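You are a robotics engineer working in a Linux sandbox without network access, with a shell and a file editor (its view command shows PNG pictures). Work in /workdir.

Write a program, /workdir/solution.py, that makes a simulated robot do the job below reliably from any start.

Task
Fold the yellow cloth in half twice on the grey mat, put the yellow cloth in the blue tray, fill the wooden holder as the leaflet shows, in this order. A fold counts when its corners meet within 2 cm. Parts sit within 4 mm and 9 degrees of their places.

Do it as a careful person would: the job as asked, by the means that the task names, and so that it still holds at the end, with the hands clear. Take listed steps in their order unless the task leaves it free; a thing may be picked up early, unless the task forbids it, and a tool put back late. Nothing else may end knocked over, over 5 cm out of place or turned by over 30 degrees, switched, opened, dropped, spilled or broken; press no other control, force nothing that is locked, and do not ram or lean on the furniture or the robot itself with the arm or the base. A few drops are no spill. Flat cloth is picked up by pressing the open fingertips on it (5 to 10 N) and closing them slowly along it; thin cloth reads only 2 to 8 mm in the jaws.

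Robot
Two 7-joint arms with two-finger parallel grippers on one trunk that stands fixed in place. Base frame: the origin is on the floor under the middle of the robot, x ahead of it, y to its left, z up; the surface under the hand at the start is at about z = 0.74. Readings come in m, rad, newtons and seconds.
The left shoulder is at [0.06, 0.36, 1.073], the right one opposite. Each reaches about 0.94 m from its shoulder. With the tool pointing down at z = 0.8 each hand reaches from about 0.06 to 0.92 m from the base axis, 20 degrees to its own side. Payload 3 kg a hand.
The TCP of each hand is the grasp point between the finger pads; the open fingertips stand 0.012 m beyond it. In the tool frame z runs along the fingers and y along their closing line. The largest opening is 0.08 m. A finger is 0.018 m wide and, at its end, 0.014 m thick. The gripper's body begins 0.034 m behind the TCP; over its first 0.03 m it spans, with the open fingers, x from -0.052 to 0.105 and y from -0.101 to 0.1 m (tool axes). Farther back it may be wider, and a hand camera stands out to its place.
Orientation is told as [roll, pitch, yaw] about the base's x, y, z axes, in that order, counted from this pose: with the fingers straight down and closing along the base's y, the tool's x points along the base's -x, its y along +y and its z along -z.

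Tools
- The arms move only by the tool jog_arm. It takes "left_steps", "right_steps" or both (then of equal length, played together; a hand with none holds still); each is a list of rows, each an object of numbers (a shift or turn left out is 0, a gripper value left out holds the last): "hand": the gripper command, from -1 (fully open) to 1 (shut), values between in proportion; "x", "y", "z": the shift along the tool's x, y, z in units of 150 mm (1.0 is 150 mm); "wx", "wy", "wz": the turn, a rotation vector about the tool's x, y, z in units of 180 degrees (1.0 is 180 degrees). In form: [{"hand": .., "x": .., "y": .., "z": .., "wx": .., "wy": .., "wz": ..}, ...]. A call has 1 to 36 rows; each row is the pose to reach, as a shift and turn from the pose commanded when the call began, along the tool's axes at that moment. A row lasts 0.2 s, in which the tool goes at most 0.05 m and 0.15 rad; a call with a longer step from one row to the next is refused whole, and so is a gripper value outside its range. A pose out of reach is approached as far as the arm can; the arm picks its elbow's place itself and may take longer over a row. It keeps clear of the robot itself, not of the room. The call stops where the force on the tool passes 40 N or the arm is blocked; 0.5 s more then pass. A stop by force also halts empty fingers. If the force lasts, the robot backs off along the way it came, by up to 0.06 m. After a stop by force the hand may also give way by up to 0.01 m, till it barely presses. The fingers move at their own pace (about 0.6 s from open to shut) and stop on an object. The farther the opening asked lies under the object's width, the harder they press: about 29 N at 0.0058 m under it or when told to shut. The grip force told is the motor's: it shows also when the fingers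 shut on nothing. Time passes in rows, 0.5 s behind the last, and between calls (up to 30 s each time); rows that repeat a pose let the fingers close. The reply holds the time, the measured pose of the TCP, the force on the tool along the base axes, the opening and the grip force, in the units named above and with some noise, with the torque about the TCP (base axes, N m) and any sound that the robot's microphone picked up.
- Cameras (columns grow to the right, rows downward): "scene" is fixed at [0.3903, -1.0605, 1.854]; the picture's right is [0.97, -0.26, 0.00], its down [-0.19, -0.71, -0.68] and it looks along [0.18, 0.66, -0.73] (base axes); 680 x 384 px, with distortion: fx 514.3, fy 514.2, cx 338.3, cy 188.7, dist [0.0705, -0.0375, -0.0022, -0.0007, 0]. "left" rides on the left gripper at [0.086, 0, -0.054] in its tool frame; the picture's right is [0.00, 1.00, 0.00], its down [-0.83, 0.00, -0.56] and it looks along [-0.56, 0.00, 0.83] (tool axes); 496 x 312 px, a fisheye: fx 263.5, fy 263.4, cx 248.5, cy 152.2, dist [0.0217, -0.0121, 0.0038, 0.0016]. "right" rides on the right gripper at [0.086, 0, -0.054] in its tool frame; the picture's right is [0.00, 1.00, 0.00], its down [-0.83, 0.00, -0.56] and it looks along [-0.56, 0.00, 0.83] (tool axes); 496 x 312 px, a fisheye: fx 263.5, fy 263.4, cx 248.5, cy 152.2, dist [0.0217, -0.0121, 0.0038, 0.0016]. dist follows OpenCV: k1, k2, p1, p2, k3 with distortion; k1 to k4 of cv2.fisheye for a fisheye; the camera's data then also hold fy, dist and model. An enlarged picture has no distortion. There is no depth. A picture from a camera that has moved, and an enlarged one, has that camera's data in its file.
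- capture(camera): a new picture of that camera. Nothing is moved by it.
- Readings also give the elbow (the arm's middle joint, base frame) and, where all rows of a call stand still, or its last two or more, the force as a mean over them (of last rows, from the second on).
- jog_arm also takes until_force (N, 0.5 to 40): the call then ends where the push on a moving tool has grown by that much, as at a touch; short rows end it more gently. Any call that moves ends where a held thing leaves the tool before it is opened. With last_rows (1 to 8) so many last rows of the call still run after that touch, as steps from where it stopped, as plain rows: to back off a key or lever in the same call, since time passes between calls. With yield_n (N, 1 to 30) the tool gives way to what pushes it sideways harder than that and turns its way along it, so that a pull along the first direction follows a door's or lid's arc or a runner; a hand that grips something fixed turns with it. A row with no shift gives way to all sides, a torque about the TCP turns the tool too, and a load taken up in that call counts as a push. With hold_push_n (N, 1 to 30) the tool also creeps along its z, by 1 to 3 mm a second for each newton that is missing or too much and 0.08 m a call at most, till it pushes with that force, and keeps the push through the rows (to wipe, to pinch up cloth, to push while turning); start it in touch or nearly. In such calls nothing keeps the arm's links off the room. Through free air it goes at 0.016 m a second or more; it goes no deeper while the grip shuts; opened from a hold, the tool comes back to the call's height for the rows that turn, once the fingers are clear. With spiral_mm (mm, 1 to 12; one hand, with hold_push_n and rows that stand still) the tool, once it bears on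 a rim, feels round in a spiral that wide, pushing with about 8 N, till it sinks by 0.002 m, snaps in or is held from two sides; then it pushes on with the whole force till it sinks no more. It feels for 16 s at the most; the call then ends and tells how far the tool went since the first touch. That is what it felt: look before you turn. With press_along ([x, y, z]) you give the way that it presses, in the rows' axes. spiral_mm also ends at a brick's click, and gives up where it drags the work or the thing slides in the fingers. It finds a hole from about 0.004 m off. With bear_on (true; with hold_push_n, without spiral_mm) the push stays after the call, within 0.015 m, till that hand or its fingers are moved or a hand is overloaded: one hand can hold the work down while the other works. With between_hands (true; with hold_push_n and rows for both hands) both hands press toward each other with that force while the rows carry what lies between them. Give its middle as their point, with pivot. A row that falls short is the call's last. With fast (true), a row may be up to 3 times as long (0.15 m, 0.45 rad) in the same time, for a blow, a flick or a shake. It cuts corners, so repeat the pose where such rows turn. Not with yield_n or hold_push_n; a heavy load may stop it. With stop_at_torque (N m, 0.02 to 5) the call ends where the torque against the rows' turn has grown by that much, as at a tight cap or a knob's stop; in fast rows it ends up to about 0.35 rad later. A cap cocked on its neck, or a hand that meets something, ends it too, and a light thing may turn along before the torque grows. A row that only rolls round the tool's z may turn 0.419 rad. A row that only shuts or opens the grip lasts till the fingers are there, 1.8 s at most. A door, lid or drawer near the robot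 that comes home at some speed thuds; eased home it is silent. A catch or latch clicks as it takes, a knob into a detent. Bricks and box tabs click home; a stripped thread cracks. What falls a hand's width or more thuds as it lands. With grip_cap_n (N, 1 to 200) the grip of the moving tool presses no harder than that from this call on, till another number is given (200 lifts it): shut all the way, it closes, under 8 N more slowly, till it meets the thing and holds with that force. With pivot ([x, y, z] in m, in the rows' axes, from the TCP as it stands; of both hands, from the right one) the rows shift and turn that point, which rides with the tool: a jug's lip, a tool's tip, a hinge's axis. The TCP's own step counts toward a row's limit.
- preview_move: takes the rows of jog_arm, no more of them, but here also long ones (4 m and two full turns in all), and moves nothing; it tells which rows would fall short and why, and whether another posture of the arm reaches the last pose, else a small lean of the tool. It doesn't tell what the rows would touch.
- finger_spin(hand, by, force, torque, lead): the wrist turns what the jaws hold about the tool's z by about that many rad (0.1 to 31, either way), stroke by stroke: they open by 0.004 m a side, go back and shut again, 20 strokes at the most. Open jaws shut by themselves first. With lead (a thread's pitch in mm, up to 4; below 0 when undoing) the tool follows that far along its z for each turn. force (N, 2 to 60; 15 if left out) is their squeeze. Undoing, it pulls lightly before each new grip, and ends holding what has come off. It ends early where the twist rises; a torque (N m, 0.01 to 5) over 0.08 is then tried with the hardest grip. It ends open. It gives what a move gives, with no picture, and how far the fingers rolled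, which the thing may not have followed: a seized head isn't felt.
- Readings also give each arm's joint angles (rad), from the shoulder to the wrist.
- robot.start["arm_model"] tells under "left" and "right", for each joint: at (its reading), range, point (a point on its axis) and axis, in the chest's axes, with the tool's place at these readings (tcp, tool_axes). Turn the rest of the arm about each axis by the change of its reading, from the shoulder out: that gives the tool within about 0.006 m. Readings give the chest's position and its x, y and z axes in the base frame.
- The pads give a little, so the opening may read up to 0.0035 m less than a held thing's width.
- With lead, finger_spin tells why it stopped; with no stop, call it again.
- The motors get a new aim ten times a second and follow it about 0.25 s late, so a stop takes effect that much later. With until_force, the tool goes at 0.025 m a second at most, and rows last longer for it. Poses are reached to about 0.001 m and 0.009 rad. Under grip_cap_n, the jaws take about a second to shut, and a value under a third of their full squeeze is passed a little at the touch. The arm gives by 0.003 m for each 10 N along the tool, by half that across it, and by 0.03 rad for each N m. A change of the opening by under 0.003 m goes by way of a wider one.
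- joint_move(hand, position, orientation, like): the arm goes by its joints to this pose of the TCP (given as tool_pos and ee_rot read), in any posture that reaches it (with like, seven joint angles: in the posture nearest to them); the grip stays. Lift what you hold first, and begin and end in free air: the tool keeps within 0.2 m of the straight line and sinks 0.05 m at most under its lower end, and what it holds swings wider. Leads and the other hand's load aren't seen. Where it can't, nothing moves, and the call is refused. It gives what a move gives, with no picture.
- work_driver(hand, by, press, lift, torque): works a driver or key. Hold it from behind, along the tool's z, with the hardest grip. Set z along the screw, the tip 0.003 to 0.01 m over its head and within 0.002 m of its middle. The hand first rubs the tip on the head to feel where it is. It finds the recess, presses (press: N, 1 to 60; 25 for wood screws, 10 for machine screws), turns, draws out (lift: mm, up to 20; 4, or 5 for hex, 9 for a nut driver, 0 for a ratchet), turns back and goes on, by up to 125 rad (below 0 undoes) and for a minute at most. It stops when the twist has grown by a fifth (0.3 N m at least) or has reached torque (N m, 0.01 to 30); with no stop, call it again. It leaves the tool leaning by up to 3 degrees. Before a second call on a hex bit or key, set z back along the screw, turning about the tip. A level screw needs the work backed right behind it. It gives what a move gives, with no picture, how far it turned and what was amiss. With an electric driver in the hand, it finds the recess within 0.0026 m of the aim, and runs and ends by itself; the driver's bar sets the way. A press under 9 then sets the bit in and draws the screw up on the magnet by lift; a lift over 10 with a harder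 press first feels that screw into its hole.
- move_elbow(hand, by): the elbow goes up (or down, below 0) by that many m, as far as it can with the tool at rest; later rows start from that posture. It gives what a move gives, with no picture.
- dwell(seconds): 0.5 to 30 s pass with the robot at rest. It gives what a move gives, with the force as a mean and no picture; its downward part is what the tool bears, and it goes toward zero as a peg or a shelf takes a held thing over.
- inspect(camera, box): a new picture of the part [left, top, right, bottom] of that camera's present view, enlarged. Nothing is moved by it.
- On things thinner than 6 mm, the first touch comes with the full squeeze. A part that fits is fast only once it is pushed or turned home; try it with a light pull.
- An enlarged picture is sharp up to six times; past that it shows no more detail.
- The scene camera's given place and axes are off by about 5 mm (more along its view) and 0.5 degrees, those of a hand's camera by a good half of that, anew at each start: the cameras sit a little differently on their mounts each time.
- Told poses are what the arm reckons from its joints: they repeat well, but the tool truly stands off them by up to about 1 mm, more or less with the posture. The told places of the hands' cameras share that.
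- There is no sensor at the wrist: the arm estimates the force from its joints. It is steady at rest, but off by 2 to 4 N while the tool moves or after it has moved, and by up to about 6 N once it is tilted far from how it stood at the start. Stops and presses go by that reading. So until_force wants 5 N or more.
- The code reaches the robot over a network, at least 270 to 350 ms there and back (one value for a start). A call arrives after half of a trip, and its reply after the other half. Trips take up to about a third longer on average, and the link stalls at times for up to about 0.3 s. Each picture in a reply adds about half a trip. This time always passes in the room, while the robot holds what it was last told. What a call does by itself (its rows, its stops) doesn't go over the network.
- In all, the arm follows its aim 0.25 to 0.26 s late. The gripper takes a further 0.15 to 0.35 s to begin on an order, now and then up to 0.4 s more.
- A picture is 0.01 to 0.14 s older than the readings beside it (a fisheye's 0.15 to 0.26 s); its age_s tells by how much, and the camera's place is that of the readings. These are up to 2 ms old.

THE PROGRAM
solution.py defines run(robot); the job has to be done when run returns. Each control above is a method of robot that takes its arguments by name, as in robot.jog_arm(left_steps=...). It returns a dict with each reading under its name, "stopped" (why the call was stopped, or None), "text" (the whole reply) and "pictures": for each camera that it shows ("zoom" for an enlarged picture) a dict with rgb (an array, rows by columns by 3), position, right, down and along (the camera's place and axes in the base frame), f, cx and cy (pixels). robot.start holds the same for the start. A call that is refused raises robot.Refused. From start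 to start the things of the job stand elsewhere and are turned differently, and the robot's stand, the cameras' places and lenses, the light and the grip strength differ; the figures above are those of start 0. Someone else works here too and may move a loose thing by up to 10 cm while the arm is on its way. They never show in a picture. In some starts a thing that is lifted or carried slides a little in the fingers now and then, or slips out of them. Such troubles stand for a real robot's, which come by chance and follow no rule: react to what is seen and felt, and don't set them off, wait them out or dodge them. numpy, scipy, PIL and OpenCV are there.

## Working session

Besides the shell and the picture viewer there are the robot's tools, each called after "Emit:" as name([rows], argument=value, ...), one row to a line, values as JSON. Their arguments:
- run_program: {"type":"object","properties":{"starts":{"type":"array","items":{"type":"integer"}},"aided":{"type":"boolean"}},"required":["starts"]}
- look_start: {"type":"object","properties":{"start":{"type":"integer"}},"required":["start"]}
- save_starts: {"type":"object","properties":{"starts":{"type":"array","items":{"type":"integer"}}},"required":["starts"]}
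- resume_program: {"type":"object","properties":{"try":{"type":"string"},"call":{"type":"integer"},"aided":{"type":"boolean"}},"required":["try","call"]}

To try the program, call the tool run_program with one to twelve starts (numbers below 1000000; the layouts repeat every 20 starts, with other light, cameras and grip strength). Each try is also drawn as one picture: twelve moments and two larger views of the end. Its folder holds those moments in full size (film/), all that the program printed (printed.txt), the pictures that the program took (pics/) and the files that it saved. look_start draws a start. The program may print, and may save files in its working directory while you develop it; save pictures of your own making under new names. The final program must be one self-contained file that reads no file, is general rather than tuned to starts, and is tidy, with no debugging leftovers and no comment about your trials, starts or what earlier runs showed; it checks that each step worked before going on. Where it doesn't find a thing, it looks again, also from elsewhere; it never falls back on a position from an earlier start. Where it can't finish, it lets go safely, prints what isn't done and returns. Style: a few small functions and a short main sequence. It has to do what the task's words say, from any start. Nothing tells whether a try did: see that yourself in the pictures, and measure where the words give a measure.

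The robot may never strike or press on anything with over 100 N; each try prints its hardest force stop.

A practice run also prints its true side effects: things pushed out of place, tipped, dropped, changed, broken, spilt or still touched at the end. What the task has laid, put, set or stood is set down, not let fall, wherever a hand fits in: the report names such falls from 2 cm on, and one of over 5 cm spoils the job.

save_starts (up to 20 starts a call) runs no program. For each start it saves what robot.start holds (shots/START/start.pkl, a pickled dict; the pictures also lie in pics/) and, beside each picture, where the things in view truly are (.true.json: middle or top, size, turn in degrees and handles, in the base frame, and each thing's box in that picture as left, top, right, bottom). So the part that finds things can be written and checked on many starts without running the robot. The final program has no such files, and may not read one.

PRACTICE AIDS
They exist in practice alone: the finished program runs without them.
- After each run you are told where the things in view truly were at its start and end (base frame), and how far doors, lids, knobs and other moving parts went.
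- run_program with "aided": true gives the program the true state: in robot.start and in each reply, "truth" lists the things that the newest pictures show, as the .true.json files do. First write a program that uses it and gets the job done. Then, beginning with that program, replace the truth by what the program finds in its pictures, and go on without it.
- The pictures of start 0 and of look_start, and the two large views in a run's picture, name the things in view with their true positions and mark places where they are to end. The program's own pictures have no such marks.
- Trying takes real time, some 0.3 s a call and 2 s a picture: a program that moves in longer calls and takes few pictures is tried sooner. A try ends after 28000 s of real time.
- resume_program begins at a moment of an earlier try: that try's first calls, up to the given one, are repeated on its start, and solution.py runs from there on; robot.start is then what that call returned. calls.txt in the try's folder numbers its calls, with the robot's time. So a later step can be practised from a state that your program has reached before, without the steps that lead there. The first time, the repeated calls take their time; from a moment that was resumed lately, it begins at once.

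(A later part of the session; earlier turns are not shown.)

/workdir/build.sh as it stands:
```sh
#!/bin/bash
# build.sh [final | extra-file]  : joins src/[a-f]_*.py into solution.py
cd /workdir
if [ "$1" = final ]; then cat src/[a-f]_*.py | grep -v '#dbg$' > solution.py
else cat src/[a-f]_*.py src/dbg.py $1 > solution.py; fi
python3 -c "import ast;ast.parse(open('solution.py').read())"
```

Emit:
resume_program(try="056_start2467", call=32, aided=true)

```text
start 2467: the program ran to its end; ended at 75 s after 8 calls; force stops 0; side effects: none; picture: runs/058_start2467/film.png
truly, at the start (base frame, m): yellow cloth middle [0.714, 0.106, 0.758], its own corners [[0.72, 0.129, 0.743], [0.766, 0.077, 0.741], [0.625, 0.044, 0.741], [0.611, 0.206, 0.742]], 29% lying open; grey mat top [0.88, 0.045, 0.74], turned -90.0 degrees; cloth tray top [0.828, 0.415, 0.744], turned -122.0 degrees; finger cot jar middle [0.589, -0.444, 0.769], turned 74.0 degrees; cleaner bottle middle [0.813, -0.14, 0.79], turned 68.0 degrees; oil bottle middle [0.731, -0.444, 0.787], turned 56.0 degrees; dusting brush middle [0.674, -0.264, 0.787], turned -123.0 degrees; deburring stone middle [0.719, -0.153, 0.777], turned -35.0 degrees; wooden holder middle [0.805, -0.285, 0.754], turned -90.0 degrees
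truly, at the end (base frame, m): yellow cloth middle [0.714, 0.106, 0.758], its own corners [[0.72, 0.129, 0.743], [0.766, 0.077, 0.741], [0.625, 0.044, 0.741], [0.611, 0.206, 0.742]], 29% lying open; grey mat top [0.88, 0.045, 0.74], turned -90.0 degrees; cloth tray top [0.828, 0.415, 0.744], turned -122.0 degrees; finger cot jar middle [0.606, -0.513, 0.764], turned -151.0 degrees; cleaner bottle middle [0.813, -0.14, 0.79], turned 68.0 degrees; oil bottle middle [0.731, -0.444, 0.787], turned 56.0 degrees; dusting brush middle [0.674, -0.264, 0.787], turned -123.0 degrees; deburring stone middle [0.719, -0.153, 0.777], turned -35.0 degrees
```

```bash
cd /workdir && cut -c1-260 runs/058*/log.txt
```

```text
[66 v-1] LAG [[0.002, 0.0, 0.01, 0.242, -0.646, -0.033]] ['right hand out of reach, approached as far as the arm can: row 4 (row 4: joint 6, 7 at its end (1 is at the shoulder); short by 0.009 m and 0.0 rad)'] {'right': array([  0.5937,  -0.5035,   0.9   ,  79
[67 v-1] UNWIND right [0.094, 0.536, -0.068, 1.96, 2.14, -0.567, -3.634]
[72 v-1] UNWOUND [-0.18, 0.031, -0.086, 2.086, 0.002, 1.025, -1.644]
[72 v-1] [ 0.5921 -0.504   1.0504 78.8963  0.      0.      0.08  ]
[75 v-1] [ 0.4195 -0.4802  1.0495  0.      0.1146  0.      0.08  ] [-0.424, -0.501, 0.098, 2.627, 0.056, 1.012, -0.37]
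```

```bash
cd /workdir && ./build.sh
```

```text
(no output)
```

Emit:
run_program(starts=[2492,2493,2494,2495,2496,2497,2498,2499,2500,2501,2502,2503], aided=true)

```text
start 2492: the program ran to its end; ended at 863 s after 421 calls; force stops 0; side effects: none; picture: runs/059_start2492/film.png
truly, at the start (base frame, m): yellow cloth middle [0.711, 0.052, 0.759], its own corners [[0.722, 0.07, 0.743], [0.762, 0.008, 0.741], [0.62, -0.003, 0.741], [0.635, 0.169, 0.742]], 27% lying open; grey mat top [0.83, -0.005, 0.74], turned -90.0 degrees; cloth tray top [0.773, 0.286, 0.744], turned -117.0 degrees; finger cot jar middle [0.751, -0.512, 0.769], turned -23.0 degrees; cleaner bottle middle [0.692, -0.118, 0.79], turned -15.0 degrees; oil bottle middle [0.53, -0.118, 0.787], turned -54.0 degrees; dusting brush middle [0.63, -0.419, 0.787], turned -73.0 degrees; deburring stone middle [0.709, -0.173, 0.777], turned -43.0 degrees; wooden holder middle [0.755, -0.335, 0.754], turned -90.0 degrees; blue tray middle [0.773, 0.286, 0.754], turned -117.0 degrees
truly, at the end (base frame, m): yellow cloth middle [0.78, 0.292, 0.748], its own corners [[0.687, 0.254, 0.747], [0.686, 0.263, 0.746], [0.688, 0.256, 0.745], [0.687, 0.252, 0.749]], 27% lying open; grey mat top [0.83, -0.005, 0.74], turned -90.0 degrees; cloth tray top [0.773, 0.286, 0.744], turned -117.0 degrees; finger cot jar middle [0.755, -0.285, 0.775], turned -89.0 degrees; cleaner bottle middle [0.776, -0.348, 0.796], turned -87.0 degrees; oil bottle middle [0.779, -0.401, 0.793], turned -89.0 degrees; dusting brush middle [0.728, -0.402, 0.793], turned -72.0 degrees; deburring stone middle [0.725, -0.348, 0.783], turned -90.0 degrees
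Trying again: the deburring stone did not go into its pocket
Trying again: the deburring stone did not go into its pocket

start 2493: the program ran to its end; ended at 671 s after 344 calls; force stops 0; side effects: none; picture: runs/059_start2493/film.png
truly, at the start (base frame, m): yellow cloth middle [0.697, 0.046, 0.755], its own corners [[0.72, 0.073, 0.741], [0.754, 0.01, 0.741], [0.593, -0.029, 0.741], [0.623, 0.179, 0.741]], 35% lying open; grey mat top [0.88, 0.045, 0.74], turned -90.0 degrees; cloth tray top [0.738, 0.366, 0.744], turned -68.0 degrees; finger cot jar middle [0.614, -0.264, 0.769], turned 45.0 degrees; cleaner bottle middle [0.683, -0.125, 0.79], turned 150.0 degrees; oil bottle middle [0.623, -0.447, 0.787], turned 80.0 degrees; dusting brush middle [0.69, -0.34, 0.787], turned -122.0 degrees; deburring stone middle [0.694, -0.272, 0.777], turned -91.0 degrees; wooden holder middle [0.805, -0.285, 0.754], turned -90.0 degrees; blue tray middle [0.738, 0.366, 0.754], turned -68.0 degrees; leaflet middle [1.011, -0.351, 0.873], turned -99.0 degrees
truly, at the end (base frame, m): yellow cloth middle [0.739, 0.366, 0.748], its own corners [[0.702, 0.274, 0.752], [0.71, 0.274, 0.745], [0.699, 0.277, 0.747], [0.701, 0.273, 0.751]], 26% lying open; grey mat top [0.88, 0.045, 0.74], turned -90.0 degrees; cloth tray top [0.738, 0.366, 0.744], turned -68.0 degrees; finger cot jar middle [0.806, -0.234, 0.775], turned -92.0 degrees; cleaner bottle middle [0.827, -0.298, 0.796], turned -92.0 degrees; oil bottle middle [0.83, -0.351, 0.793], turned -90.0 degrees; dusting brush middle [0.779, -0.352, 0.793], turned -121.0 degrees; deburring stone middle [0.774, -0.298, 0.783], turned -89.0 degrees

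start 2494: the program ran to its end; ended at 621 s after 321 calls; force stops 1, the hardest at 40 N; side effects: none; picture: runs/059_start2494/film.png
truly, at the start (base frame, m): yellow cloth middle [0.652, 0.016, 0.756], its own corners [[0.652, 0.034, 0.741], [0.718, 0.004, 0.741], [0.604, -0.085, 0.741], [0.513, 0.068, 0.742]], 29% lying open; grey mat top [0.78, -0.005, 0.74], turned -90.0 degrees; cloth tray top [0.613, 0.374, 0.744], turned -119.0 degrees; finger cot jar middle [0.672, -0.162, 0.769], turned 56.0 degrees; cleaner bottle middle [0.592, -0.477, 0.79], turned -169.0 degrees; oil bottle middle [0.543, -0.37, 0.787], turned -104.0 degrees; dusting brush middle [0.599, -0.278, 0.787], turned -119.0 degrees; deburring stone middle [0.494, -0.225, 0.777], turned -92.0 degrees; wooden holder middle [0.705, -0.335, 0.754], turned -90.0 degrees; blue tray middle [0.613, 0.374, 0.754], turned -119.0 degrees; leaflet middle [0.885, -0.303, 0.873], turned -90.0 degrees
truly, at the end (base frame, m): yellow cloth middle [0.611, 0.376, 0.748], its own corners [[0.642, 0.281, 0.751], [0.642, 0.284, 0.745], [0.633, 0.28, 0.747], [0.64, 0.28, 0.75]], 27% lying open; grey mat top [0.78, -0.005, 0.74], turned -90.0 degrees; cloth tray top [0.613, 0.374, 0.744], turned -119.0 degrees; finger cot jar middle [0.706, -0.283, 0.775], turned -90.0 degrees; cleaner bottle middle [0.727, -0.348, 0.796], turned -92.0 degrees; oil bottle middle [0.728, -0.402, 0.793], turned -89.0 degrees; dusting brush middle [0.679, -0.4, 0.793], turned -119.0 degrees; deburring stone middle [0.675, -0.346, 0.783], turned -89.0 degrees; blue tray middle [0.613, 0.374, 0.754], turned -119.0 degrees; wooden holder middle [0.705, -0.335, 0.754], turned -90.0 degrees

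start 2495: the program ran to its end; ended at 674 s after 340 calls; force stops 0; side effects: none; picture: runs/059_start2495/film.png
truly, at the start (base frame, m): yellow cloth middle [0.681, 0.092, 0.758], its own corners [[0.69, 0.121, 0.741], [0.765, 0.07, 0.741], [0.619, -0.011, 0.741], [0.578, 0.2, 0.742]], 32% lying open; grey mat top [0.83, 0.045, 0.74], turned -90.0 degrees; cloth tray top [0.727, 0.331, 0.744], turned -121.0 degrees; finger cot jar middle [0.65, -0.524, 0.769], turned 171.0 degrees; cleaner bottle middle [0.683, -0.083, 0.79], turned -46.0 degrees; oil bottle middle [0.541, -0.344, 0.787], turned -150.0 degrees; dusting brush middle [0.525, -0.208, 0.787], turned -92.0 degrees; deburring stone middle [0.555, -0.129, 0.777], turned -72.0 degrees; blue tray middle [0.727, 0.331, 0.754], turned -121.0 degrees; wooden holder middle [0.755, -0.285, 0.754], turned -90.0 degrees
truly, at the end (base frame, m): yellow cloth middle [0.728, 0.331, 0.748], its own corners [[0.758, 0.235, 0.754], [0.755, 0.24, 0.745], [0.747, 0.237, 0.746], [0.755, 0.235, 0.752]], 27% lying open; grey mat top [0.83, 0.045, 0.74], turned -90.0 degrees; cloth tray top [0.727, 0.331, 0.744], turned -121.0 degrees; finger cot jar middle [0.755, -0.232, 0.775], turned -90.0 degrees; cleaner bottle middle [0.777, -0.297, 0.796], turned -92.0 degrees; oil bottle middle [0.778, -0.352, 0.793], turned -91.0 degrees; dusting brush middle [0.728, -0.352, 0.793], turned -121.0 degrees; deburring stone middle [0.725, -0.297, 0.783], turned -89.0 degrees

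start 2496: the program ran to its end; ended at 901 s after 503 calls; force stops 0; side effects: none; picture: runs/059_start2496/film.png
truly, at the start (base frame, m): yellow cloth middle [0.607, -0.014, 0.756], its own corners [[0.604, 0.008, 0.741], [0.661, -0.028, 0.741], [0.534, -0.109, 0.741], [0.497, 0.073, 0.742]], 29% lying open; grey mat top [0.78, -0.005, 0.74], turned -90.0 degrees; cloth tray top [0.63, 0.327, 0.744], turned -78.0 degrees; finger cot jar middle [0.653, -0.475, 0.769], turned 14.0 degrees; cleaner bottle middle [0.552, -0.192, 0.79], turned -171.0 degrees; oil bottle middle [0.464, -0.518, 0.787], turned 0.0 degrees; dusting brush middle [0.614, -0.318, 0.787], turned -117.0 degrees; deburring stone middle [0.51, -0.255, 0.777], turned -47.0 degrees; blue tray middle [0.63, 0.327, 0.754], turned -78.0 degrees; wooden holder middle [0.705, -0.335, 0.754], turned -90.0 degrees
truly, at the end (base frame, m): yellow cloth middle [0.633, 0.329, 0.749], its own corners [[0.583, 0.244, 0.752], [0.589, 0.244, 0.745], [0.574, 0.249, 0.747], [0.583, 0.243, 0.748]], 26% lying open; grey mat top [0.78, -0.005, 0.74], turned -90.0 degrees; cloth tray top [0.63, 0.327, 0.744], turned -78.0 degrees; finger cot jar middle [0.6, -0.442, 0.769], turned 18.0 degrees; cleaner bottle middle [0.726, -0.347, 0.796], turned -90.0 degrees; oil bottle middle [0.728, -0.4, 0.793], turned -90.0 degrees; dusting brush middle [0.614, -0.318, 0.787], turned -117.0 degrees; deburring stone middle [0.539, -0.526, 0.777], turned -89.0 degrees; blue tray middle [0.63, 0.327, 0.754], turned -78.0 degrees; wooden holder middle [0.705, -0.335, 0.754], turned -90.0 degrees
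Not done: the finger cot jar is not in the holder

start 2497: the program ran to its end; ended at 669 s after 336 calls; force stops 0; side effects: none; picture: runs/059_start2497/film.png
truly, at the start (base frame, m): yellow cloth middle [0.644, 0.007, 0.756], its own corners [[0.649, 0.034, 0.741], [0.706, -0.012, 0.741], [0.589, -0.091, 0.741], [0.523, 0.083, 0.743]], 30% lying open; grey mat top [0.78, -0.005, 0.74], turned -90.0 degrees; cloth tray top [0.73, 0.316, 0.744], turned -117.0 degrees; finger cot jar middle [0.52, -0.325, 0.769], turned 79.0 degrees; cleaner bottle middle [0.563, -0.173, 0.79], turned -77.0 degrees; oil bottle middle [0.549, -0.232, 0.787], turned -41.0 degrees; dusting brush middle [0.616, -0.432, 0.787], turned -69.0 degrees; deburring stone middle [0.483, -0.187, 0.777], turned -75.0 degrees; blue tray middle [0.73, 0.316, 0.754], turned -117.0 degrees; wooden holder middle [0.705, -0.335, 0.754], turned -90.0 degrees
truly, at the end (base frame, m): yellow cloth middle [0.735, 0.318, 0.748], its own corners [[0.765, 0.226, 0.752], [0.765, 0.224, 0.745], [0.761, 0.224, 0.747], [0.761, 0.222, 0.751]], 26% lying open; grey mat top [0.78, -0.005, 0.74], turned -90.0 degrees; cloth tray top [0.73, 0.316, 0.744], turned -117.0 degrees; finger cot jar middle [0.704, -0.282, 0.775], turned -89.0 degrees; cleaner bottle middle [0.727, -0.347, 0.796], turned -91.0 degrees; oil bottle middle [0.729, -0.402, 0.793], turned -92.0 degrees; dusting brush middle [0.678, -0.402, 0.793], turned -68.0 degrees; deburring stone middle [0.675, -0.348, 0.783], turned -90.0 degrees; wooden holder middle [0.705, -0.335, 0.754], turned -90.0 degrees

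start 2498: the program ran to its end; ended at 710 s after 369 calls; force stops 0; side effects: none; picture: runs/059_start2498/film.png
truly, at the start (base frame, m): yellow cloth middle [0.756, 0.172, 0.754], its own corners [[0.777, 0.193, 0.741], [0.814, 0.129, 0.741], [0.657, 0.121, 0.741], [0.689, 0.303, 0.742]], 30% lying open; grey mat top [0.88, 0.145, 0.74], turned -90.0 degrees; cloth tray top [0.76, 0.504, 0.744], turned -71.0 degrees; finger cot jar middle [0.597, -0.279, 0.769], turned 160.0 degrees; cleaner bottle middle [0.575, -0.078, 0.79], turned -180.0 degrees; oil bottle middle [0.641, -0.151, 0.787], turned 21.0 degrees; dusting brush middle [0.718, -0.12, 0.787], turned -102.0 degrees; deburring stone middle [0.627, -0.069, 0.777], turned -82.0 degrees; blue tray middle [0.76, 0.504, 0.754], turned -71.0 degrees
truly, at the end (base frame, m): yellow cloth middle [0.76, 0.509, 0.748], its own corners [[0.723, 0.418, 0.755], [0.722, 0.418, 0.745], [0.716, 0.421, 0.749], [0.722, 0.418, 0.753]], 27% lying open; grey mat top [0.88, 0.145, 0.74], turned -90.0 degrees; cloth tray top [0.76, 0.504, 0.744], turned -71.0 degrees; finger cot jar middle [0.804, -0.132, 0.775], turned -91.0 degrees; cleaner bottle middle [0.828, -0.196, 0.796], turned -95.0 degrees; oil bottle middle [0.828, -0.252, 0.793], turned -91.0 degrees; dusting brush middle [0.779, -0.252, 0.793], turned -37.0 degrees; deburring stone middle [0.774, -0.198, 0.783], turned 90.0 degrees
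Trying again: the cleaner bottle slipped

start 2499: the program ran to its end; ended at 610 s after 305 calls; force stops 0; side effects: none; picture: runs/059_start2499/film.png
truly, at the start (base frame, m): yellow cloth middle [0.671, 0.134, 0.756], its own corners [[0.673, 0.147, 0.741], [0.726, 0.101, 0.741], [0.581, 0.062, 0.741], [0.579, 0.25, 0.742]], 31% lying open; grey mat top [0.83, 0.095, 0.74], turned -90.0 degrees; cloth tray top [0.609, 0.399, 0.744], turned -90.0 degrees; finger cot jar middle [0.673, 0.001, 0.769], turned 28.0 degrees; cleaner bottle middle [0.599, -0.38, 0.79], turned 5.0 degrees; oil bottle middle [0.605, -0.175, 0.787], turned -165.0 degrees; dusting brush middle [0.632, -0.301, 0.787], turned -110.0 degrees; deburring stone middle [0.619, -0.227, 0.777], turned -85.0 degrees; wooden holder middle [0.755, -0.235, 0.754], turned -90.0 degrees; blue tray middle [0.609, 0.399, 0.754], turned -90.0 degrees; leaflet middle [0.956, -0.285, 0.873], turned -97.0 degrees
truly, at the end (base frame, m): yellow cloth middle [0.605, 0.406, 0.748], its own corners [[0.539, 0.33, 0.754], [0.546, 0.333, 0.745], [0.535, 0.338, 0.751], [0.538, 0.33, 0.752]], 27% lying open; grey mat top [0.83, 0.095, 0.74], turned -90.0 degrees; cloth tray top [0.609, 0.399, 0.744], turned -90.0 degrees; finger cot jar middle [0.755, -0.182, 0.775], turned -90.0 degrees; cleaner bottle middle [0.776, -0.248, 0.796], turned -90.0 degrees; oil bottle middle [0.779, -0.303, 0.793], turned -92.0 degrees; dusting brush middle [0.728, -0.302, 0.793], turned -109.0 degrees; deburring stone middle [0.725, -0.248, 0.783], turned 90.0 degrees; blue tray middle [0.609, 0.399, 0.754], turned -90.0 degrees

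start 2500: the program ran to its end; ended at 820 s after 395 calls; force stops 0; side effects: none; picture: runs/059_start2500/film.png
truly, at the start (base frame, m): yellow cloth middle [0.63, 0.097, 0.755], its own corners [[0.652, 0.12, 0.741], [0.682, 0.06, 0.741], [0.52, 0.056, 0.741], [0.588, 0.225, 0.743]], 27% lying open; grey mat top [0.78, 0.045, 0.74], turned -90.0 degrees; cloth tray top [0.591, 0.392, 0.744], turned -106.0 degrees; finger cot jar middle [0.632, -0.468, 0.769], turned -78.0 degrees; cleaner bottle middle [0.516, -0.148, 0.79], turned -97.0 degrees; oil bottle middle [0.49, -0.287, 0.787], turned -133.0 degrees; dusting brush middle [0.547, -0.328, 0.787], turned -91.0 degrees; deburring stone middle [0.575, -0.149, 0.777], turned -40.0 degrees; wooden holder middle [0.705, -0.285, 0.754], turned -90.0 degrees; blue tray middle [0.591, 0.392, 0.754], turned -106.0 degrees
truly, at the end (base frame, m): yellow cloth middle [0.591, 0.398, 0.75], its own corners [[0.508, 0.343, 0.75], [0.511, 0.346, 0.746], [0.504, 0.355, 0.747], [0.508, 0.345, 0.749]], 26% lying open; grey mat top [0.78, 0.045, 0.74], turned -90.0 degrees; cloth tray top [0.591, 0.392, 0.744], turned -106.0 degrees; finger cot jar middle [0.704, -0.233, 0.775], turned -91.0 degrees; cleaner bottle middle [0.726, -0.298, 0.796], turned -91.0 degrees; oil bottle middle [0.727, -0.352, 0.793], turned -88.0 degrees; dusting brush middle [0.678, -0.353, 0.793], turned -91.0 degrees; deburring stone middle [0.674, -0.297, 0.783], turned 90.0 degrees; blue tray middle [0.591, 0.392, 0.754], turned -106.0 degrees
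Trying again: the pinch was stopped

start 2501: the program ran to its end; ended at 669 s after 335 calls; force stops 0; side effects: none; picture: runs/059_start2501/film.png
truly, at the start (base frame, m): yellow cloth middle [0.671, 0.027, 0.755], its own corners [[0.684, 0.049, 0.741], [0.73, -0.003, 0.741], [0.573, -0.042, 0.741], [0.593, 0.153, 0.741]], 33% lying open; grey mat top [0.83, 0.045, 0.74], turned -90.0 degrees; cloth tray top [0.809, 0.371, 0.744], turned -60.0 degrees; finger cot jar middle [0.766, -0.073, 0.769], turned 50.0 degrees; cleaner bottle middle [0.549, -0.289, 0.79], turned 106.0 degrees; oil bottle middle [0.519, -0.123, 0.787], turned -96.0 degrees; dusting brush middle [0.633, -0.369, 0.787], turned -100.0 degrees; deburring stone middle [0.546, -0.211, 0.777], turned -104.0 degrees; wooden holder middle [0.755, -0.285, 0.754], turned -90.0 degrees; blue tray middle [0.809, 0.371, 0.754], turned -60.0 degrees
truly, at the end (base frame, m): yellow cloth middle [0.812, 0.378, 0.748], its own corners [[0.792, 0.279, 0.753], [0.795, 0.284, 0.745], [0.785, 0.284, 0.751], [0.787, 0.28, 0.753]], 27% lying open; grey mat top [0.83, 0.045, 0.74], turned -90.0 degrees; cloth tray top [0.809, 0.371, 0.744], turned -60.0 degrees; finger cot jar middle [0.755, -0.232, 0.775], turned -89.0 degrees; cleaner bottle middle [0.778, -0.297, 0.796], turned -91.0 degrees; oil bottle middle [0.779, -0.352, 0.793], turned -89.0 degrees; dusting brush middle [0.729, -0.352, 0.793], turned -100.0 degrees; deburring stone middle [0.725, -0.296, 0.783], turned -90.0 degrees

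start 2502: the program ran to its end; ended at 666 s after 351 calls; force stops 0; side effects: none; picture: runs/059_start2502/film.png
truly, at the start (base frame, m): yellow cloth middle [0.775, 0.117, 0.758], its own corners [[0.789, 0.141, 0.745], [0.832, 0.084, 0.741], [0.676, 0.083, 0.741], [0.699, 0.249, 0.742]], 34% lying open; grey mat top [0.93, 0.095, 0.74], turned -90.0 degrees; cloth tray top [0.784, 0.411, 0.744], turned -67.0 degrees; finger cot jar middle [0.678, -0.413, 0.769], turned 155.0 degrees; cleaner bottle middle [0.667, -0.159, 0.79], turned 149.0 degrees; oil bottle middle [0.81, -0.373, 0.787], turned -108.0 degrees; dusting brush middle [0.653, -0.237, 0.787], turned -105.0 degrees; deburring stone middle [0.745, -0.16, 0.777], turned -38.0 degrees; wooden holder middle [0.855, -0.235, 0.754], turned -90.0 degrees
truly, at the end (base frame, m): yellow cloth middle [0.783, 0.417, 0.749], its own corners [[0.753, 0.323, 0.756], [0.753, 0.326, 0.745], [0.743, 0.328, 0.75], [0.751, 0.323, 0.753]], 27% lying open; grey mat top [0.93, 0.095, 0.74], turned -90.0 degrees; cloth tray top [0.784, 0.411, 0.744], turned -67.0 degrees; finger cot jar middle [0.854, -0.183, 0.775], turned -92.0 degrees; cleaner bottle middle [0.877, -0.248, 0.796], turned -90.0 degrees; oil bottle middle [0.878, -0.301, 0.793], turned -88.0 degrees; dusting brush middle [0.829, -0.302, 0.793], turned -105.0 degrees; deburring stone middle [0.825, -0.248, 0.783], turned -90.0 degrees
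Trying again: the deburring stone slipped

start 2503: the program ran to its end; ended at 691 s after 336 calls; force stops 0; side effects: none; picture: runs/059_start2503/film.png
truly, at the start (base frame, m): yellow cloth middle [0.722, 0.027, 0.757], its own corners [[0.718, 0.045, 0.741], [0.781, 0.016, 0.741], [0.678, -0.082, 0.741], [0.595, 0.093, 0.742]], 31% lying open; grey mat top [0.88, 0.045, 0.74], turned -90.0 degrees; cloth tray top [0.845, 0.363, 0.744], turned -110.0 degrees; finger cot jar middle [0.654, -0.267, 0.769], turned 81.0 degrees; cleaner bottle middle [0.592, -0.069, 0.79], turned -98.0 degrees; oil bottle middle [0.709, -0.173, 0.787], turned 44.0 degrees; dusting brush middle [0.686, -0.36, 0.787], turned -86.0 degrees; deburring stone middle [0.594, -0.198, 0.777], turned -65.0 degrees; wooden holder middle [0.805, -0.285, 0.754], turned -90.0 degrees
truly, at the end (base frame, m): yellow cloth middle [0.843, 0.369, 0.748], its own corners [[0.756, 0.317, 0.752], [0.758, 0.326, 0.745], [0.754, 0.332, 0.746], [0.755, 0.321, 0.752]], 28% lying open; grey mat top [0.88, 0.045, 0.74], turned -90.0 degrees; cloth tray top [0.845, 0.363, 0.744], turned -110.0 degrees; finger cot jar middle [0.803, -0.234, 0.775], turned -87.0 degrees; cleaner bottle middle [0.827, -0.297, 0.796], turned -92.0 degrees; oil bottle middle [0.828, -0.352, 0.793], turned -92.0 degrees; dusting brush middle [0.778, -0.352, 0.793], turned -86.0 degrees; deburring stone middle [0.774, -0.296, 0.783], turned 90.0 degrees
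Trying again: the oil bottle slipped
```

```bash
cd /workdir; python3 sm.py 059; grep -n "SEATED cleaner" runs/059_start2496/log.txt; sed -n '/SEATED cleaner/,$p' runs/059_start2496/log.txt | grep -v "gripped\|in hand" | cut -c1-260 | head -50
```

```text
2492 v15:o0.27 SP v20:o0.77 SW v21:o0.78 SW v22:o0.78 SP v27:o0.82 SW v28:o0.9 F1 w2.0/1.7 v43:(2,4,294) TU v45:(2,3,294) F2 w2.6/2.6 v62:(3,4,9) ST w5.6 v70:(3,3,11) !deburring_stone_did_not_go !deburring_stone_did_not_go STOP@819
2493 v9:o0.35 SP v18:o0.94 SW v19:o0.96 F1 w1.8/1.8 v36:(5,12,297) TU v38:(4,11,296) F2 w2.5/2.5 v55:(3,5,13) ST w4.0 v63:(2,6,12)
2494 v12:o0.29 SP v17:o0.89 SW STOP@182 v18:o0.89 F1 w1.8/1.8 v33:(2,11,293) TU v35:(4,11,293) F2 w2.2/2.9 v52:(2,5,8) ST w5.1 v60:(2,7,10) UNWIND@427 STOP@579
2495 v15:o0.32 SP v20:o0.77 SW v25:o0.9 F1 w1.8/1.3 v40:(5,10,292) TU v42:(6,13,293) F2 w2.5/2.6 v59:(3,6,12) ST w4.2 v67:(4,9,14) STOP@632
2496 v9:o0.29 SP v14:o0.78 SW v19:o0.89 F1 w1.7/1.8 v34:(5,9,297) TU v36:(5,9,296) F2 w2.3/2.7 v53:(5,7,15) ST w4.6 v61:(4,7,16) UNWIND@438
2497 v15:o0.3 SP v20:o0.81 SW v21:o0.83 F1 w1.8/1.8 v36:(8,11,297) TU v38:(9,11,296) F2 w2.5/2.5 v53:(3,4,8) ST w4.9 v61:(4,4,7) STOP@628
2498 STOP@40 !cleaner_bottle_slipped v17:o0.3 SP v26:o0.78 SW v27:o0.8 F1 w1.7/1.7 v46:(2,10,293) TU v48:(4,12,292) F2 w2.5/2.5 v65:(2,5,9) ST w5.3 v73:(2,8,10) STOP@636
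2499 v13:o0.31 SP v18:o0.86 SW v19:o0.92 F1 w2.0/2.0 v36:(4,13,295) TU v38:(3,14,294) F2 w2.3/2.3 v55:(3,6,14) ST w3.9 v63:(2,9,13) UNWIND@409 STOP@561
2500 v12:o0.27 SP STOP@123 !pinch_was_stopped v18:o0.56 SP v23:o0.59 SP v32:o0.72 SW v33:o0.79 SW v34:o0.85 F1 w1.7/2.0 UNWIND@394 v49:(3,3,296) TU v51:(4,4,295) F2 w2.3/2.6 SHORT@466 v68:(2,6,13) ST w4.9 v76:(2,4,13)
2501 v12:o0.33 SP v17:o0.66 SW v22:o0.67 F1 w1.9/1.9 v37:(5,11,296) TU v39:(8,13,294) F2 w2.3/2.7 v56:(3,5,10) ST w5.3 v64:(5,5,12) STOP@627
2502 v12:o0.34 SP v17:o0.7 SW v22:o0.75 F1 w1.8/1.8 v39:(2,11,294) TU v41:(2,12,292) F2 w2.1/2.4 v58:(2,7,9) ST w4.8 v66:(4,9,13) STOP@594 !deburring_stone_slipped
2503 STOP@78 !oil_bottle_slipped v14:o0.31 SP v19:o0.77 SW v20:o0.9 F1 w1.7/2.1 v35:(5,8,297) TU v37:(7,9,295) F2 w2.5/2.5 v54:(3,8,16) ST w4.2 v62:(4,7,16) STOP@642
130:[512 v70] SEATED cleaner bottle 0.34485211298811186 {'centre': [0.726, -0.347, 0.796], 'yaw': -90.0, 'tilt': 0, 'foot_top_z': [0.746, 0.846]}
[512 v70] SEATED cleaner bottle 0.34485211298811186 {'centre': [0.726, -0.347, 0.796], 'yaw': -90.0, 'tilt': 0, 'foot_top_z': [0.746, 0.846]}
[515 v71] seen finger cot jar [ 0.6535 -0.4758  0.769   0.      0.      0.    ] 0.64 err [ 0.5 -0.8]
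[515 v71] ENDS [ 0.6535 -0.4758  0.769   0.      0.      0.    ]
[515 v71] label 102.0 2.0 -102 true 104.0
[517 v72] seen finger cot jar [ 0.6539 -0.4754  0.769   0.      0.      0.    ] 0.65 err [ 0.9 -0.4]
[517 v72] ENDS [ 0.6539 -0.4754  0.769   0.      0.      0.    ]
[517 v72] label 103.0 1.0 -81 true 104.0
[517 v72] plan finger cot jar 11.14 [ 60.    -24.      0.054] [ 0.7062 -0.2825  0.775  -0.3523  0.      0.    ] [  0.6539  -0.4754   0.794  163.      22.9513  -7.0169   0.068 ] [  0.7062  -0.2825   0.8     59.6477 -12.1276 -20.7104   0.    ]
[524 v73] seen finger cot jar [ 0.6087 -0.4474  0.769   0.      0.      0.    ] 0.43 err [-28.3  17.6]
[531 v74] seen finger cot jar [ 0.601  -0.4416  0.769   0.      0.      0.    ] 0.64 err [1.  0.4]
[531 v74] ENDS [ 0.601  -0.4416  0.769   0.      0.      0.    ]
[531 v74] label 106.0 2.0 -103 true 108.0
[534 v75] seen finger cot jar [ 0.6011 -0.4416  0.769   0.      0.      0.    ] 0.63 err [1.1 0.4]
[534 v75] ENDS [ 0.6011 -0.4416  0.769   0.      0.      0.    ]
[534 v75] label 106.0 2.0 -80 true 108.0
[534 v75] plan finger cot jar 11.33 [285.     24.      0.054] [ 0.7062 -0.2825  0.775  -0.3523  0.      0.    ] [ 0.6011 -0.4416  0.794  31.     20.572  12.3609  0.068 ] [  0.7062  -0.2825   0.8    -75.3523   6.069  -23.22     0.    ]
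[534 v75] plan finger cot jar 10.13 [285.      0.      0.054] [ 0.7062 -0.2825  0.775  -0.3523  0.      0.    ] [ 0.6011 -0.4416  0.794  31.      0.      0.      0.068 ] [  0.7062  -0.2825   0.8    -75.3523   0.       0.       0.    ]
[537 v76] seen deburring stone [ 0.5401 -0.4764  0.7775 28.2976  0.      0.    ] 0.83 err [ 1.1 -0.4]
[537 v76] plan deburring stone 7.06 [0.    0.    0.063] [ 0.5401 -0.526   0.7775  0.      0.      0.    ] [ 0.5401 -0.4764  0.803  28.2976  0.      0.      0.043 ] [ 0.5401 -0.526   0.803   0.      0.      0.      0.    ]
[540 v77] seen deburring stone [ 0.54   -0.4759  0.7775 28.5439  0.      0.    ] 0.83 err [1.  0.1]
[554 v78] set down [-0.0004 -0.0009  0.0001 -0.1614 -0.059  -0.2868  0.    ] {'centre': [0.539, -0.527, 0.778], 'yaw': -89.0, 'tilt': 1, 'foot_top_z': [0.74, 0.815]}
[560 v79] seen finger cot jar [ 0.6005 -0.4422  0.769   0.      0.      0.    ] 0.64 err [ 0.5 -0.2]
[560 v79] ENDS [ 0.6005 -0.4422  0.769   0.      0.      0.    ]
[560 v79] label 105.0 3.0 -107 true 108.0
[563 v80] seen finger cot jar [ 0.6012 -0.4417  0.769   0.      0.      0.    ] 0.64 err [1.2 0.3]
[563 v80] ENDS [ 0.6012 -0.4417  0.769   0.      0.      0.    ]
[563 v80] label 107.0 1.0 -82 true 108.0
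[563 v80] plan finger cot jar 11.33 [285.     24.      0.054] [ 0.7062 -0.2825  0.775  -0.3523  0.      0.    ] [ 0.6012 -0.4417  0.794  32.     20.3532 12.7181  0.068 ] [  0.7062  -0.2825   0.8    -75.3523   6.069  -23.22     0.    ]
[563 v80] plan finger cot jar 10.13 [285.      0.      0.054] [ 0.7062 -0.2825  0.775  -0.3523  0.      0.    ] [ 0.6012 -0.4417  0.794  32.      0.      0.      0.068 ] [  0.7062  -0.2825   0.8    -75.3523   0.       0.       0.    ]
[566 v81] seen deburring stone [ 0.5399 -0.527   0.7775  0.2817  0.      0.    ] 0.83 err [0.9 0. ]
[566 v81] plan deburring stone 7.06 [0.    0.    0.063] [ 0.5401 -0.526   0.7775  0.      0.      0.    ] [ 0.5399 -0.527   0.803   0.2817  0.      0.      0.043 ] [ 0.5401 -0.526   0.803   0.      0.      0.      0.    ]
[568 v82] seen deburring stone [ 0.5403 -0.527   0.7775  0.4122  0.      0.    ] 0.83 err [1.3 0. ]
[582 v83] set down [-0.0008 -0.0004 -0.0001 -0.1036 -0.1144 -0.0004  0.    ] {'centre': [0.538, -0.526, 0.777], 'yaw': -90.0, 'tilt': 0, 'foot_top_z': [0.74, 0.815]}
[588 v84] seen finger cot jar [ 0.6009 -0.442   0.769   0.      0.      0.    ] 0.64 err [0.9 0. ]
[588 v84] ENDS [ 0.6009 -0.442   0.769   0.      0.      0.    ]
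[588 v84] label 106.0 2.0 -106 true 108.0
[591 v85] seen finger cot jar [ 0.6009 -0.4416  0.769   0.      0.      0.    ] 0.64 err [0.9 0.4]
[591 v85] ENDS [ 0.6009 -0.4416  0.769   0.      0.      0.    ]
[591 v85] label 107.0 1.0 -82 true 108.0
[591 v85] plan finger cot jar 11.33 [285.     24.      0.054] [ 0.7062 -0.2825  0.775  -0.3523  0.      0.    ] [ 0.6009 -0.4416  0.794  32.     20.3532 12.7181  0.068 ] [  0.7062  -0.2825   0.8    -75.3523   6.069  -23.22     0.    ]
[591 v85] plan finger cot jar 10.13 [285.      0.      0.054] [ 0.7062 -0.2825  0.775  -0.3523  0.      0.    ] [ 0.6009 -0.4416  0.794  32.      0.      0.      0.068 ] [  0.7062  -0.2825   0.8    -75.3523   0.       0.       0.    ]
[595 v86] seen deburring stone [ 0.5394 -0.5261  0.7775  0.3322  0.      0.    ] 0.83 err [ 1.4 -0.1]
[595 v86] plan deburring stone 7.06 [0.    0.    0.063] [ 0.5401 -0.526   0.7775  0.      0.      0.    ] [ 0.5394 -0.5261  0.803   0.3322  0.      0.      0.043 ] [ 0.5401 -0.526   0.803   0.      0.      0.      0.    ]
[598 v87] seen deburring stone [ 0.5394 -0.5261  0.7775  0.3558  0.      0.    ] 0.83 err [ 1.4 -0.1]
[612 v88] set down [ 0.0003  0.0009  0.      0.3556 -0.1154 -0.1145  0.    ] {'centre': [0.54, -0.525, 0.778], 'yaw': -90.0, 'tilt': 0, 'foot_top_z': [0.74, 0.815]}
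[617 v89] seen finger cot jar [ 0.6009 -0.4419  0.769   0.      0.      0.    ] 0.64 err [0.9 0.1]
[617 v89] ENDS [ 0.6009 -0.4419  0.769   0.      0.      0.    ]
[617 v89] label 106.0 2.0 -106 true 108.0
[620 v90] seen finger cot jar [ 0.6011 -0.4416  0.769   0.      0.      0.    ] 0.64 err [1.1 0.4]
[620 v90] ENDS [ 0.6011 -0.4416  0.769   0.      0.      0.    ]
```

```bash
cd /workdir && grep -h "STOP" runs/059_*/log.txt | cut -c1-700; grep -l STOP runs/059_*/log.txt
```

```text
[819 v97] STOP stopped in row 3 (right hand): it sank and bears again, or is held from two sides; the com {'hold_push_n': 7, 'spiral_mm': 5, 'press_along': [0.20650342239906203, -0.00880589402288577, 0.9784062513945483]} [([0.337, 0.632, -0.318, 1.906, 0.407, 0.447, -0.251], [0.291, 0.682, -0.274, 1.876, 0.426, 0.428, -0.279], [0.7256, -0.3489, 0.8389], [0.7294, -0.3511, 0.8166], [0.1, -2.1, 2.4], [-0.6, -0.8, 4.0])]
[182 v17] STOP stopped in row 9 (left hand): the force on the tool passed its limit at 40 N (the readings {} [([0.531, 0.73, 0.169, 1.869, -0.213, 0.564, -0.817], [0.485, 0.716, 0.162, 1.937, -0.223, 0.508, -0.85], [0.5412, 0.0446, 0.7653], [0.5438, 0.0112, 0.7537], [2.0, -1.5, 0.7], [1.5, -0.5, 0.6])]
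[579 v79] STOP stopped in row 3 (right hand): it sank and bears again, or is held from two sides; the com {'hold_push_n': 7, 'spiral_mm': 5, 'press_along': [0.20650342239906136, 0.00195689045175654, 0.9784439212940284]} [([0.265, 0.517, -0.222, 2.107, 0.283, 0.337, -0.18], [0.26, 0.572, -0.211, 2.08, 0.286, 0.314, -0.176], [0.6762, -0.3464, 0.8351], [0.6791, -0.3454, 0.8134], [0.7, -1.4, 2.9], [0.8, 0.2, 1.4])]
[632 v84] STOP stopped in row 3 (right hand): it sank and bears again, or is held from two sides; the com {'hold_push_n': 7, 'spiral_mm': 5, 'press_along': [0.21139305011832135, -0.0019548009664343185, 0.9773991800256712]} [([0.258, 0.616, -0.161, 1.915, 0.18, 0.415, -0.031], [0.222, 0.67, -0.126, 1.887, 0.197, 0.387, -0.054], [0.7234, -0.2971, 0.8354], [0.7276, -0.2997, 0.8131], [-2.0, 0.6, 0.8], [-2.5, 0.7, 0.1])]
[628 v80] STOP stopped in row 3 (right hand): it sank and bears again, or is held from two sides; the com {'hold_push_n': 7, 'spiral_mm': 5, 'press_along': [0.20650342239906117, -0.00391377307595375, 0.9784380506285437]} [([-0.024, 0.497, 0.04, 2.128, -0.059, 0.305, 0.058], [-0.021, 0.553, 0.035, 2.103, -0.061, 0.279, 0.059], [0.6745, -0.3477, 0.8349], [0.6765, -0.3477, 0.8128], [-1.1, -0.2, 0.3], [-0.3, 0.1, 0.0])]
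[40 v7] STOP stopped in row 7 (right hand): the held thing left the tool; the commanded pose is now the {} [([0.208, 0.501, 0.288, 2.066, -0.237, 0.609, -0.126], [0.155, 0.262, 0.351, 2.051, -0.122, 0.841, -0.208], [0.577, -0.0782, 0.835], [0.5782, -0.0832, 0.9591], [-1.4, -0.8, 0.6], [0.0, -1.1, 0.0])]
[636 v87] STOP stopped in row 3 (right hand): it sank and bears again, or is held from two sides; the com {'hold_push_n': 7, 'spiral_mm': 5, 'press_along': [-0.41140953700005817, -0.0018228999810198901, 0.911448775247988]} [([0.305, 1.066, 0.115, 1.093, -0.625, 1.005, -1.393], [0.309, 1.103, 0.108, 1.077, -0.628, 0.99, -1.384], [0.8061, -0.1314, 0.8155], [0.8046, -0.1314, 0.7953], [-2.5, -1.2, 1.6], [-2.2, 0.0, 0.9])]
[561 v80] STOP stopped in row 3 (right hand): it sank and bears again, or is held from two sides; the com {'hold_push_n': 7, 'spiral_mm': 5, 'press_along': [-0.20650342239906097, -0.004892209006613199, 0.9784336476371357]} [([-0.187, 0.667, 0.374, 1.85, -0.536, 0.513, -2.601], [-0.18, 0.71, 0.353, 1.841, -0.564, 0.468, -2.588], [0.7251, -0.2448, 0.8392], [0.7256, -0.2473, 0.8172], [1.4, -0.9, 0.7], [1.8, 0.3, 1.3])]
[123 v15] STOP stopped in row 9 (left hand): the arm was blocked (arm near the other arm); the commanded  {'hold_push_n': 7} [([0.161, 0.648, 0.136, 2.073, -0.031, 0.417, -1.59], [0.126, 0.665, 0.168, 2.04, -0.096, 0.435, -1.536], [0.6114, 0.1815, 0.756], [0.6197, 0.1797, 0.7563], [-0.4, -0.7, 6.0], [0.0, 0.1, 2.2])]
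[627 v85] STOP stopped in row 3 (right hand): it sank and bears again, or is held from two sides; the com {'hold_push_n': 7, 'spiral_mm': 5, 'press_along': [0.2065034223990614, -0.0019568904517565126, 0.9784439212940284]} [([0.464, 0.656, -0.37, 1.892, 0.431, 0.454, -0.168], [0.447, 0.707, -0.347, 1.868, 0.438, 0.433, -0.168], [0.7253, -0.2978, 0.8356], [0.727, -0.2963, 0.8135], [-0.3, -0.1, -0.5], [0.1, -0.5, -0.7])]
[594 v88] STOP stopped in row 7 (right hand): the held thing left the tool; the commanded pose is now the {} [([-0.272, 0.801, 0.14, 1.635, 0.07, 0.555, -0.785], [-0.087, 0.726, 0.07, 1.618, 0.056, 0.613, -0.422], [0.7692, -0.4562, 0.808], [0.7894, -0.3717, 0.8596], [0.4, 1.8, 1.6], [-0.3, 1.1, -0.4])]
[78 v10] STOP stopped in row 19 (right hand): the held thing left the tool; the commanded pose is now th {} [([-0.103, 0.778, 0.44, 1.682, -0.44, 0.782, -1.55], [-0.501, 0.702, 0.41, 1.71, -0.36, 0.813, -2.019], [0.7073, -0.1715, 0.8184], [0.7232, -0.4531, 0.8476], [1.1, -0.3, 1.9], [0.5, 0.7, -0.6])]
[642 v82] STOP stopped in row 3 (right hand): it sank and bears again, or is held from two sides; the com {'hold_push_n': 7, 'spiral_mm': 5, 'press_along': [-0.20748176486246994, -0.003912945107718563, 0.9782310596736021]} [([-0.202, 0.761, 0.319, 1.682, -0.429, 0.555, -2.784], [-0.188, 0.808, 0.305, 1.66, -0.449, 0.532, -2.768], [0.7718, -0.2983, 0.8349], [0.7731, -0.2961, 0.813], [-1.0, 0.8, 1.3], [-0.2, 0.8, 0.9])]
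runs/059_start2492/log.txt
runs/059_start2494/log.txt
runs/059_start2495/log.txt
runs/059_start2497/log.txt
runs/059_start2498/log.txt
runs/059_start2499/log.txt
runs/059_start2500/log.txt
runs/059_start2501/log.txt
runs/059_start2502/log.txt
runs/059_start2503/log.txt
```

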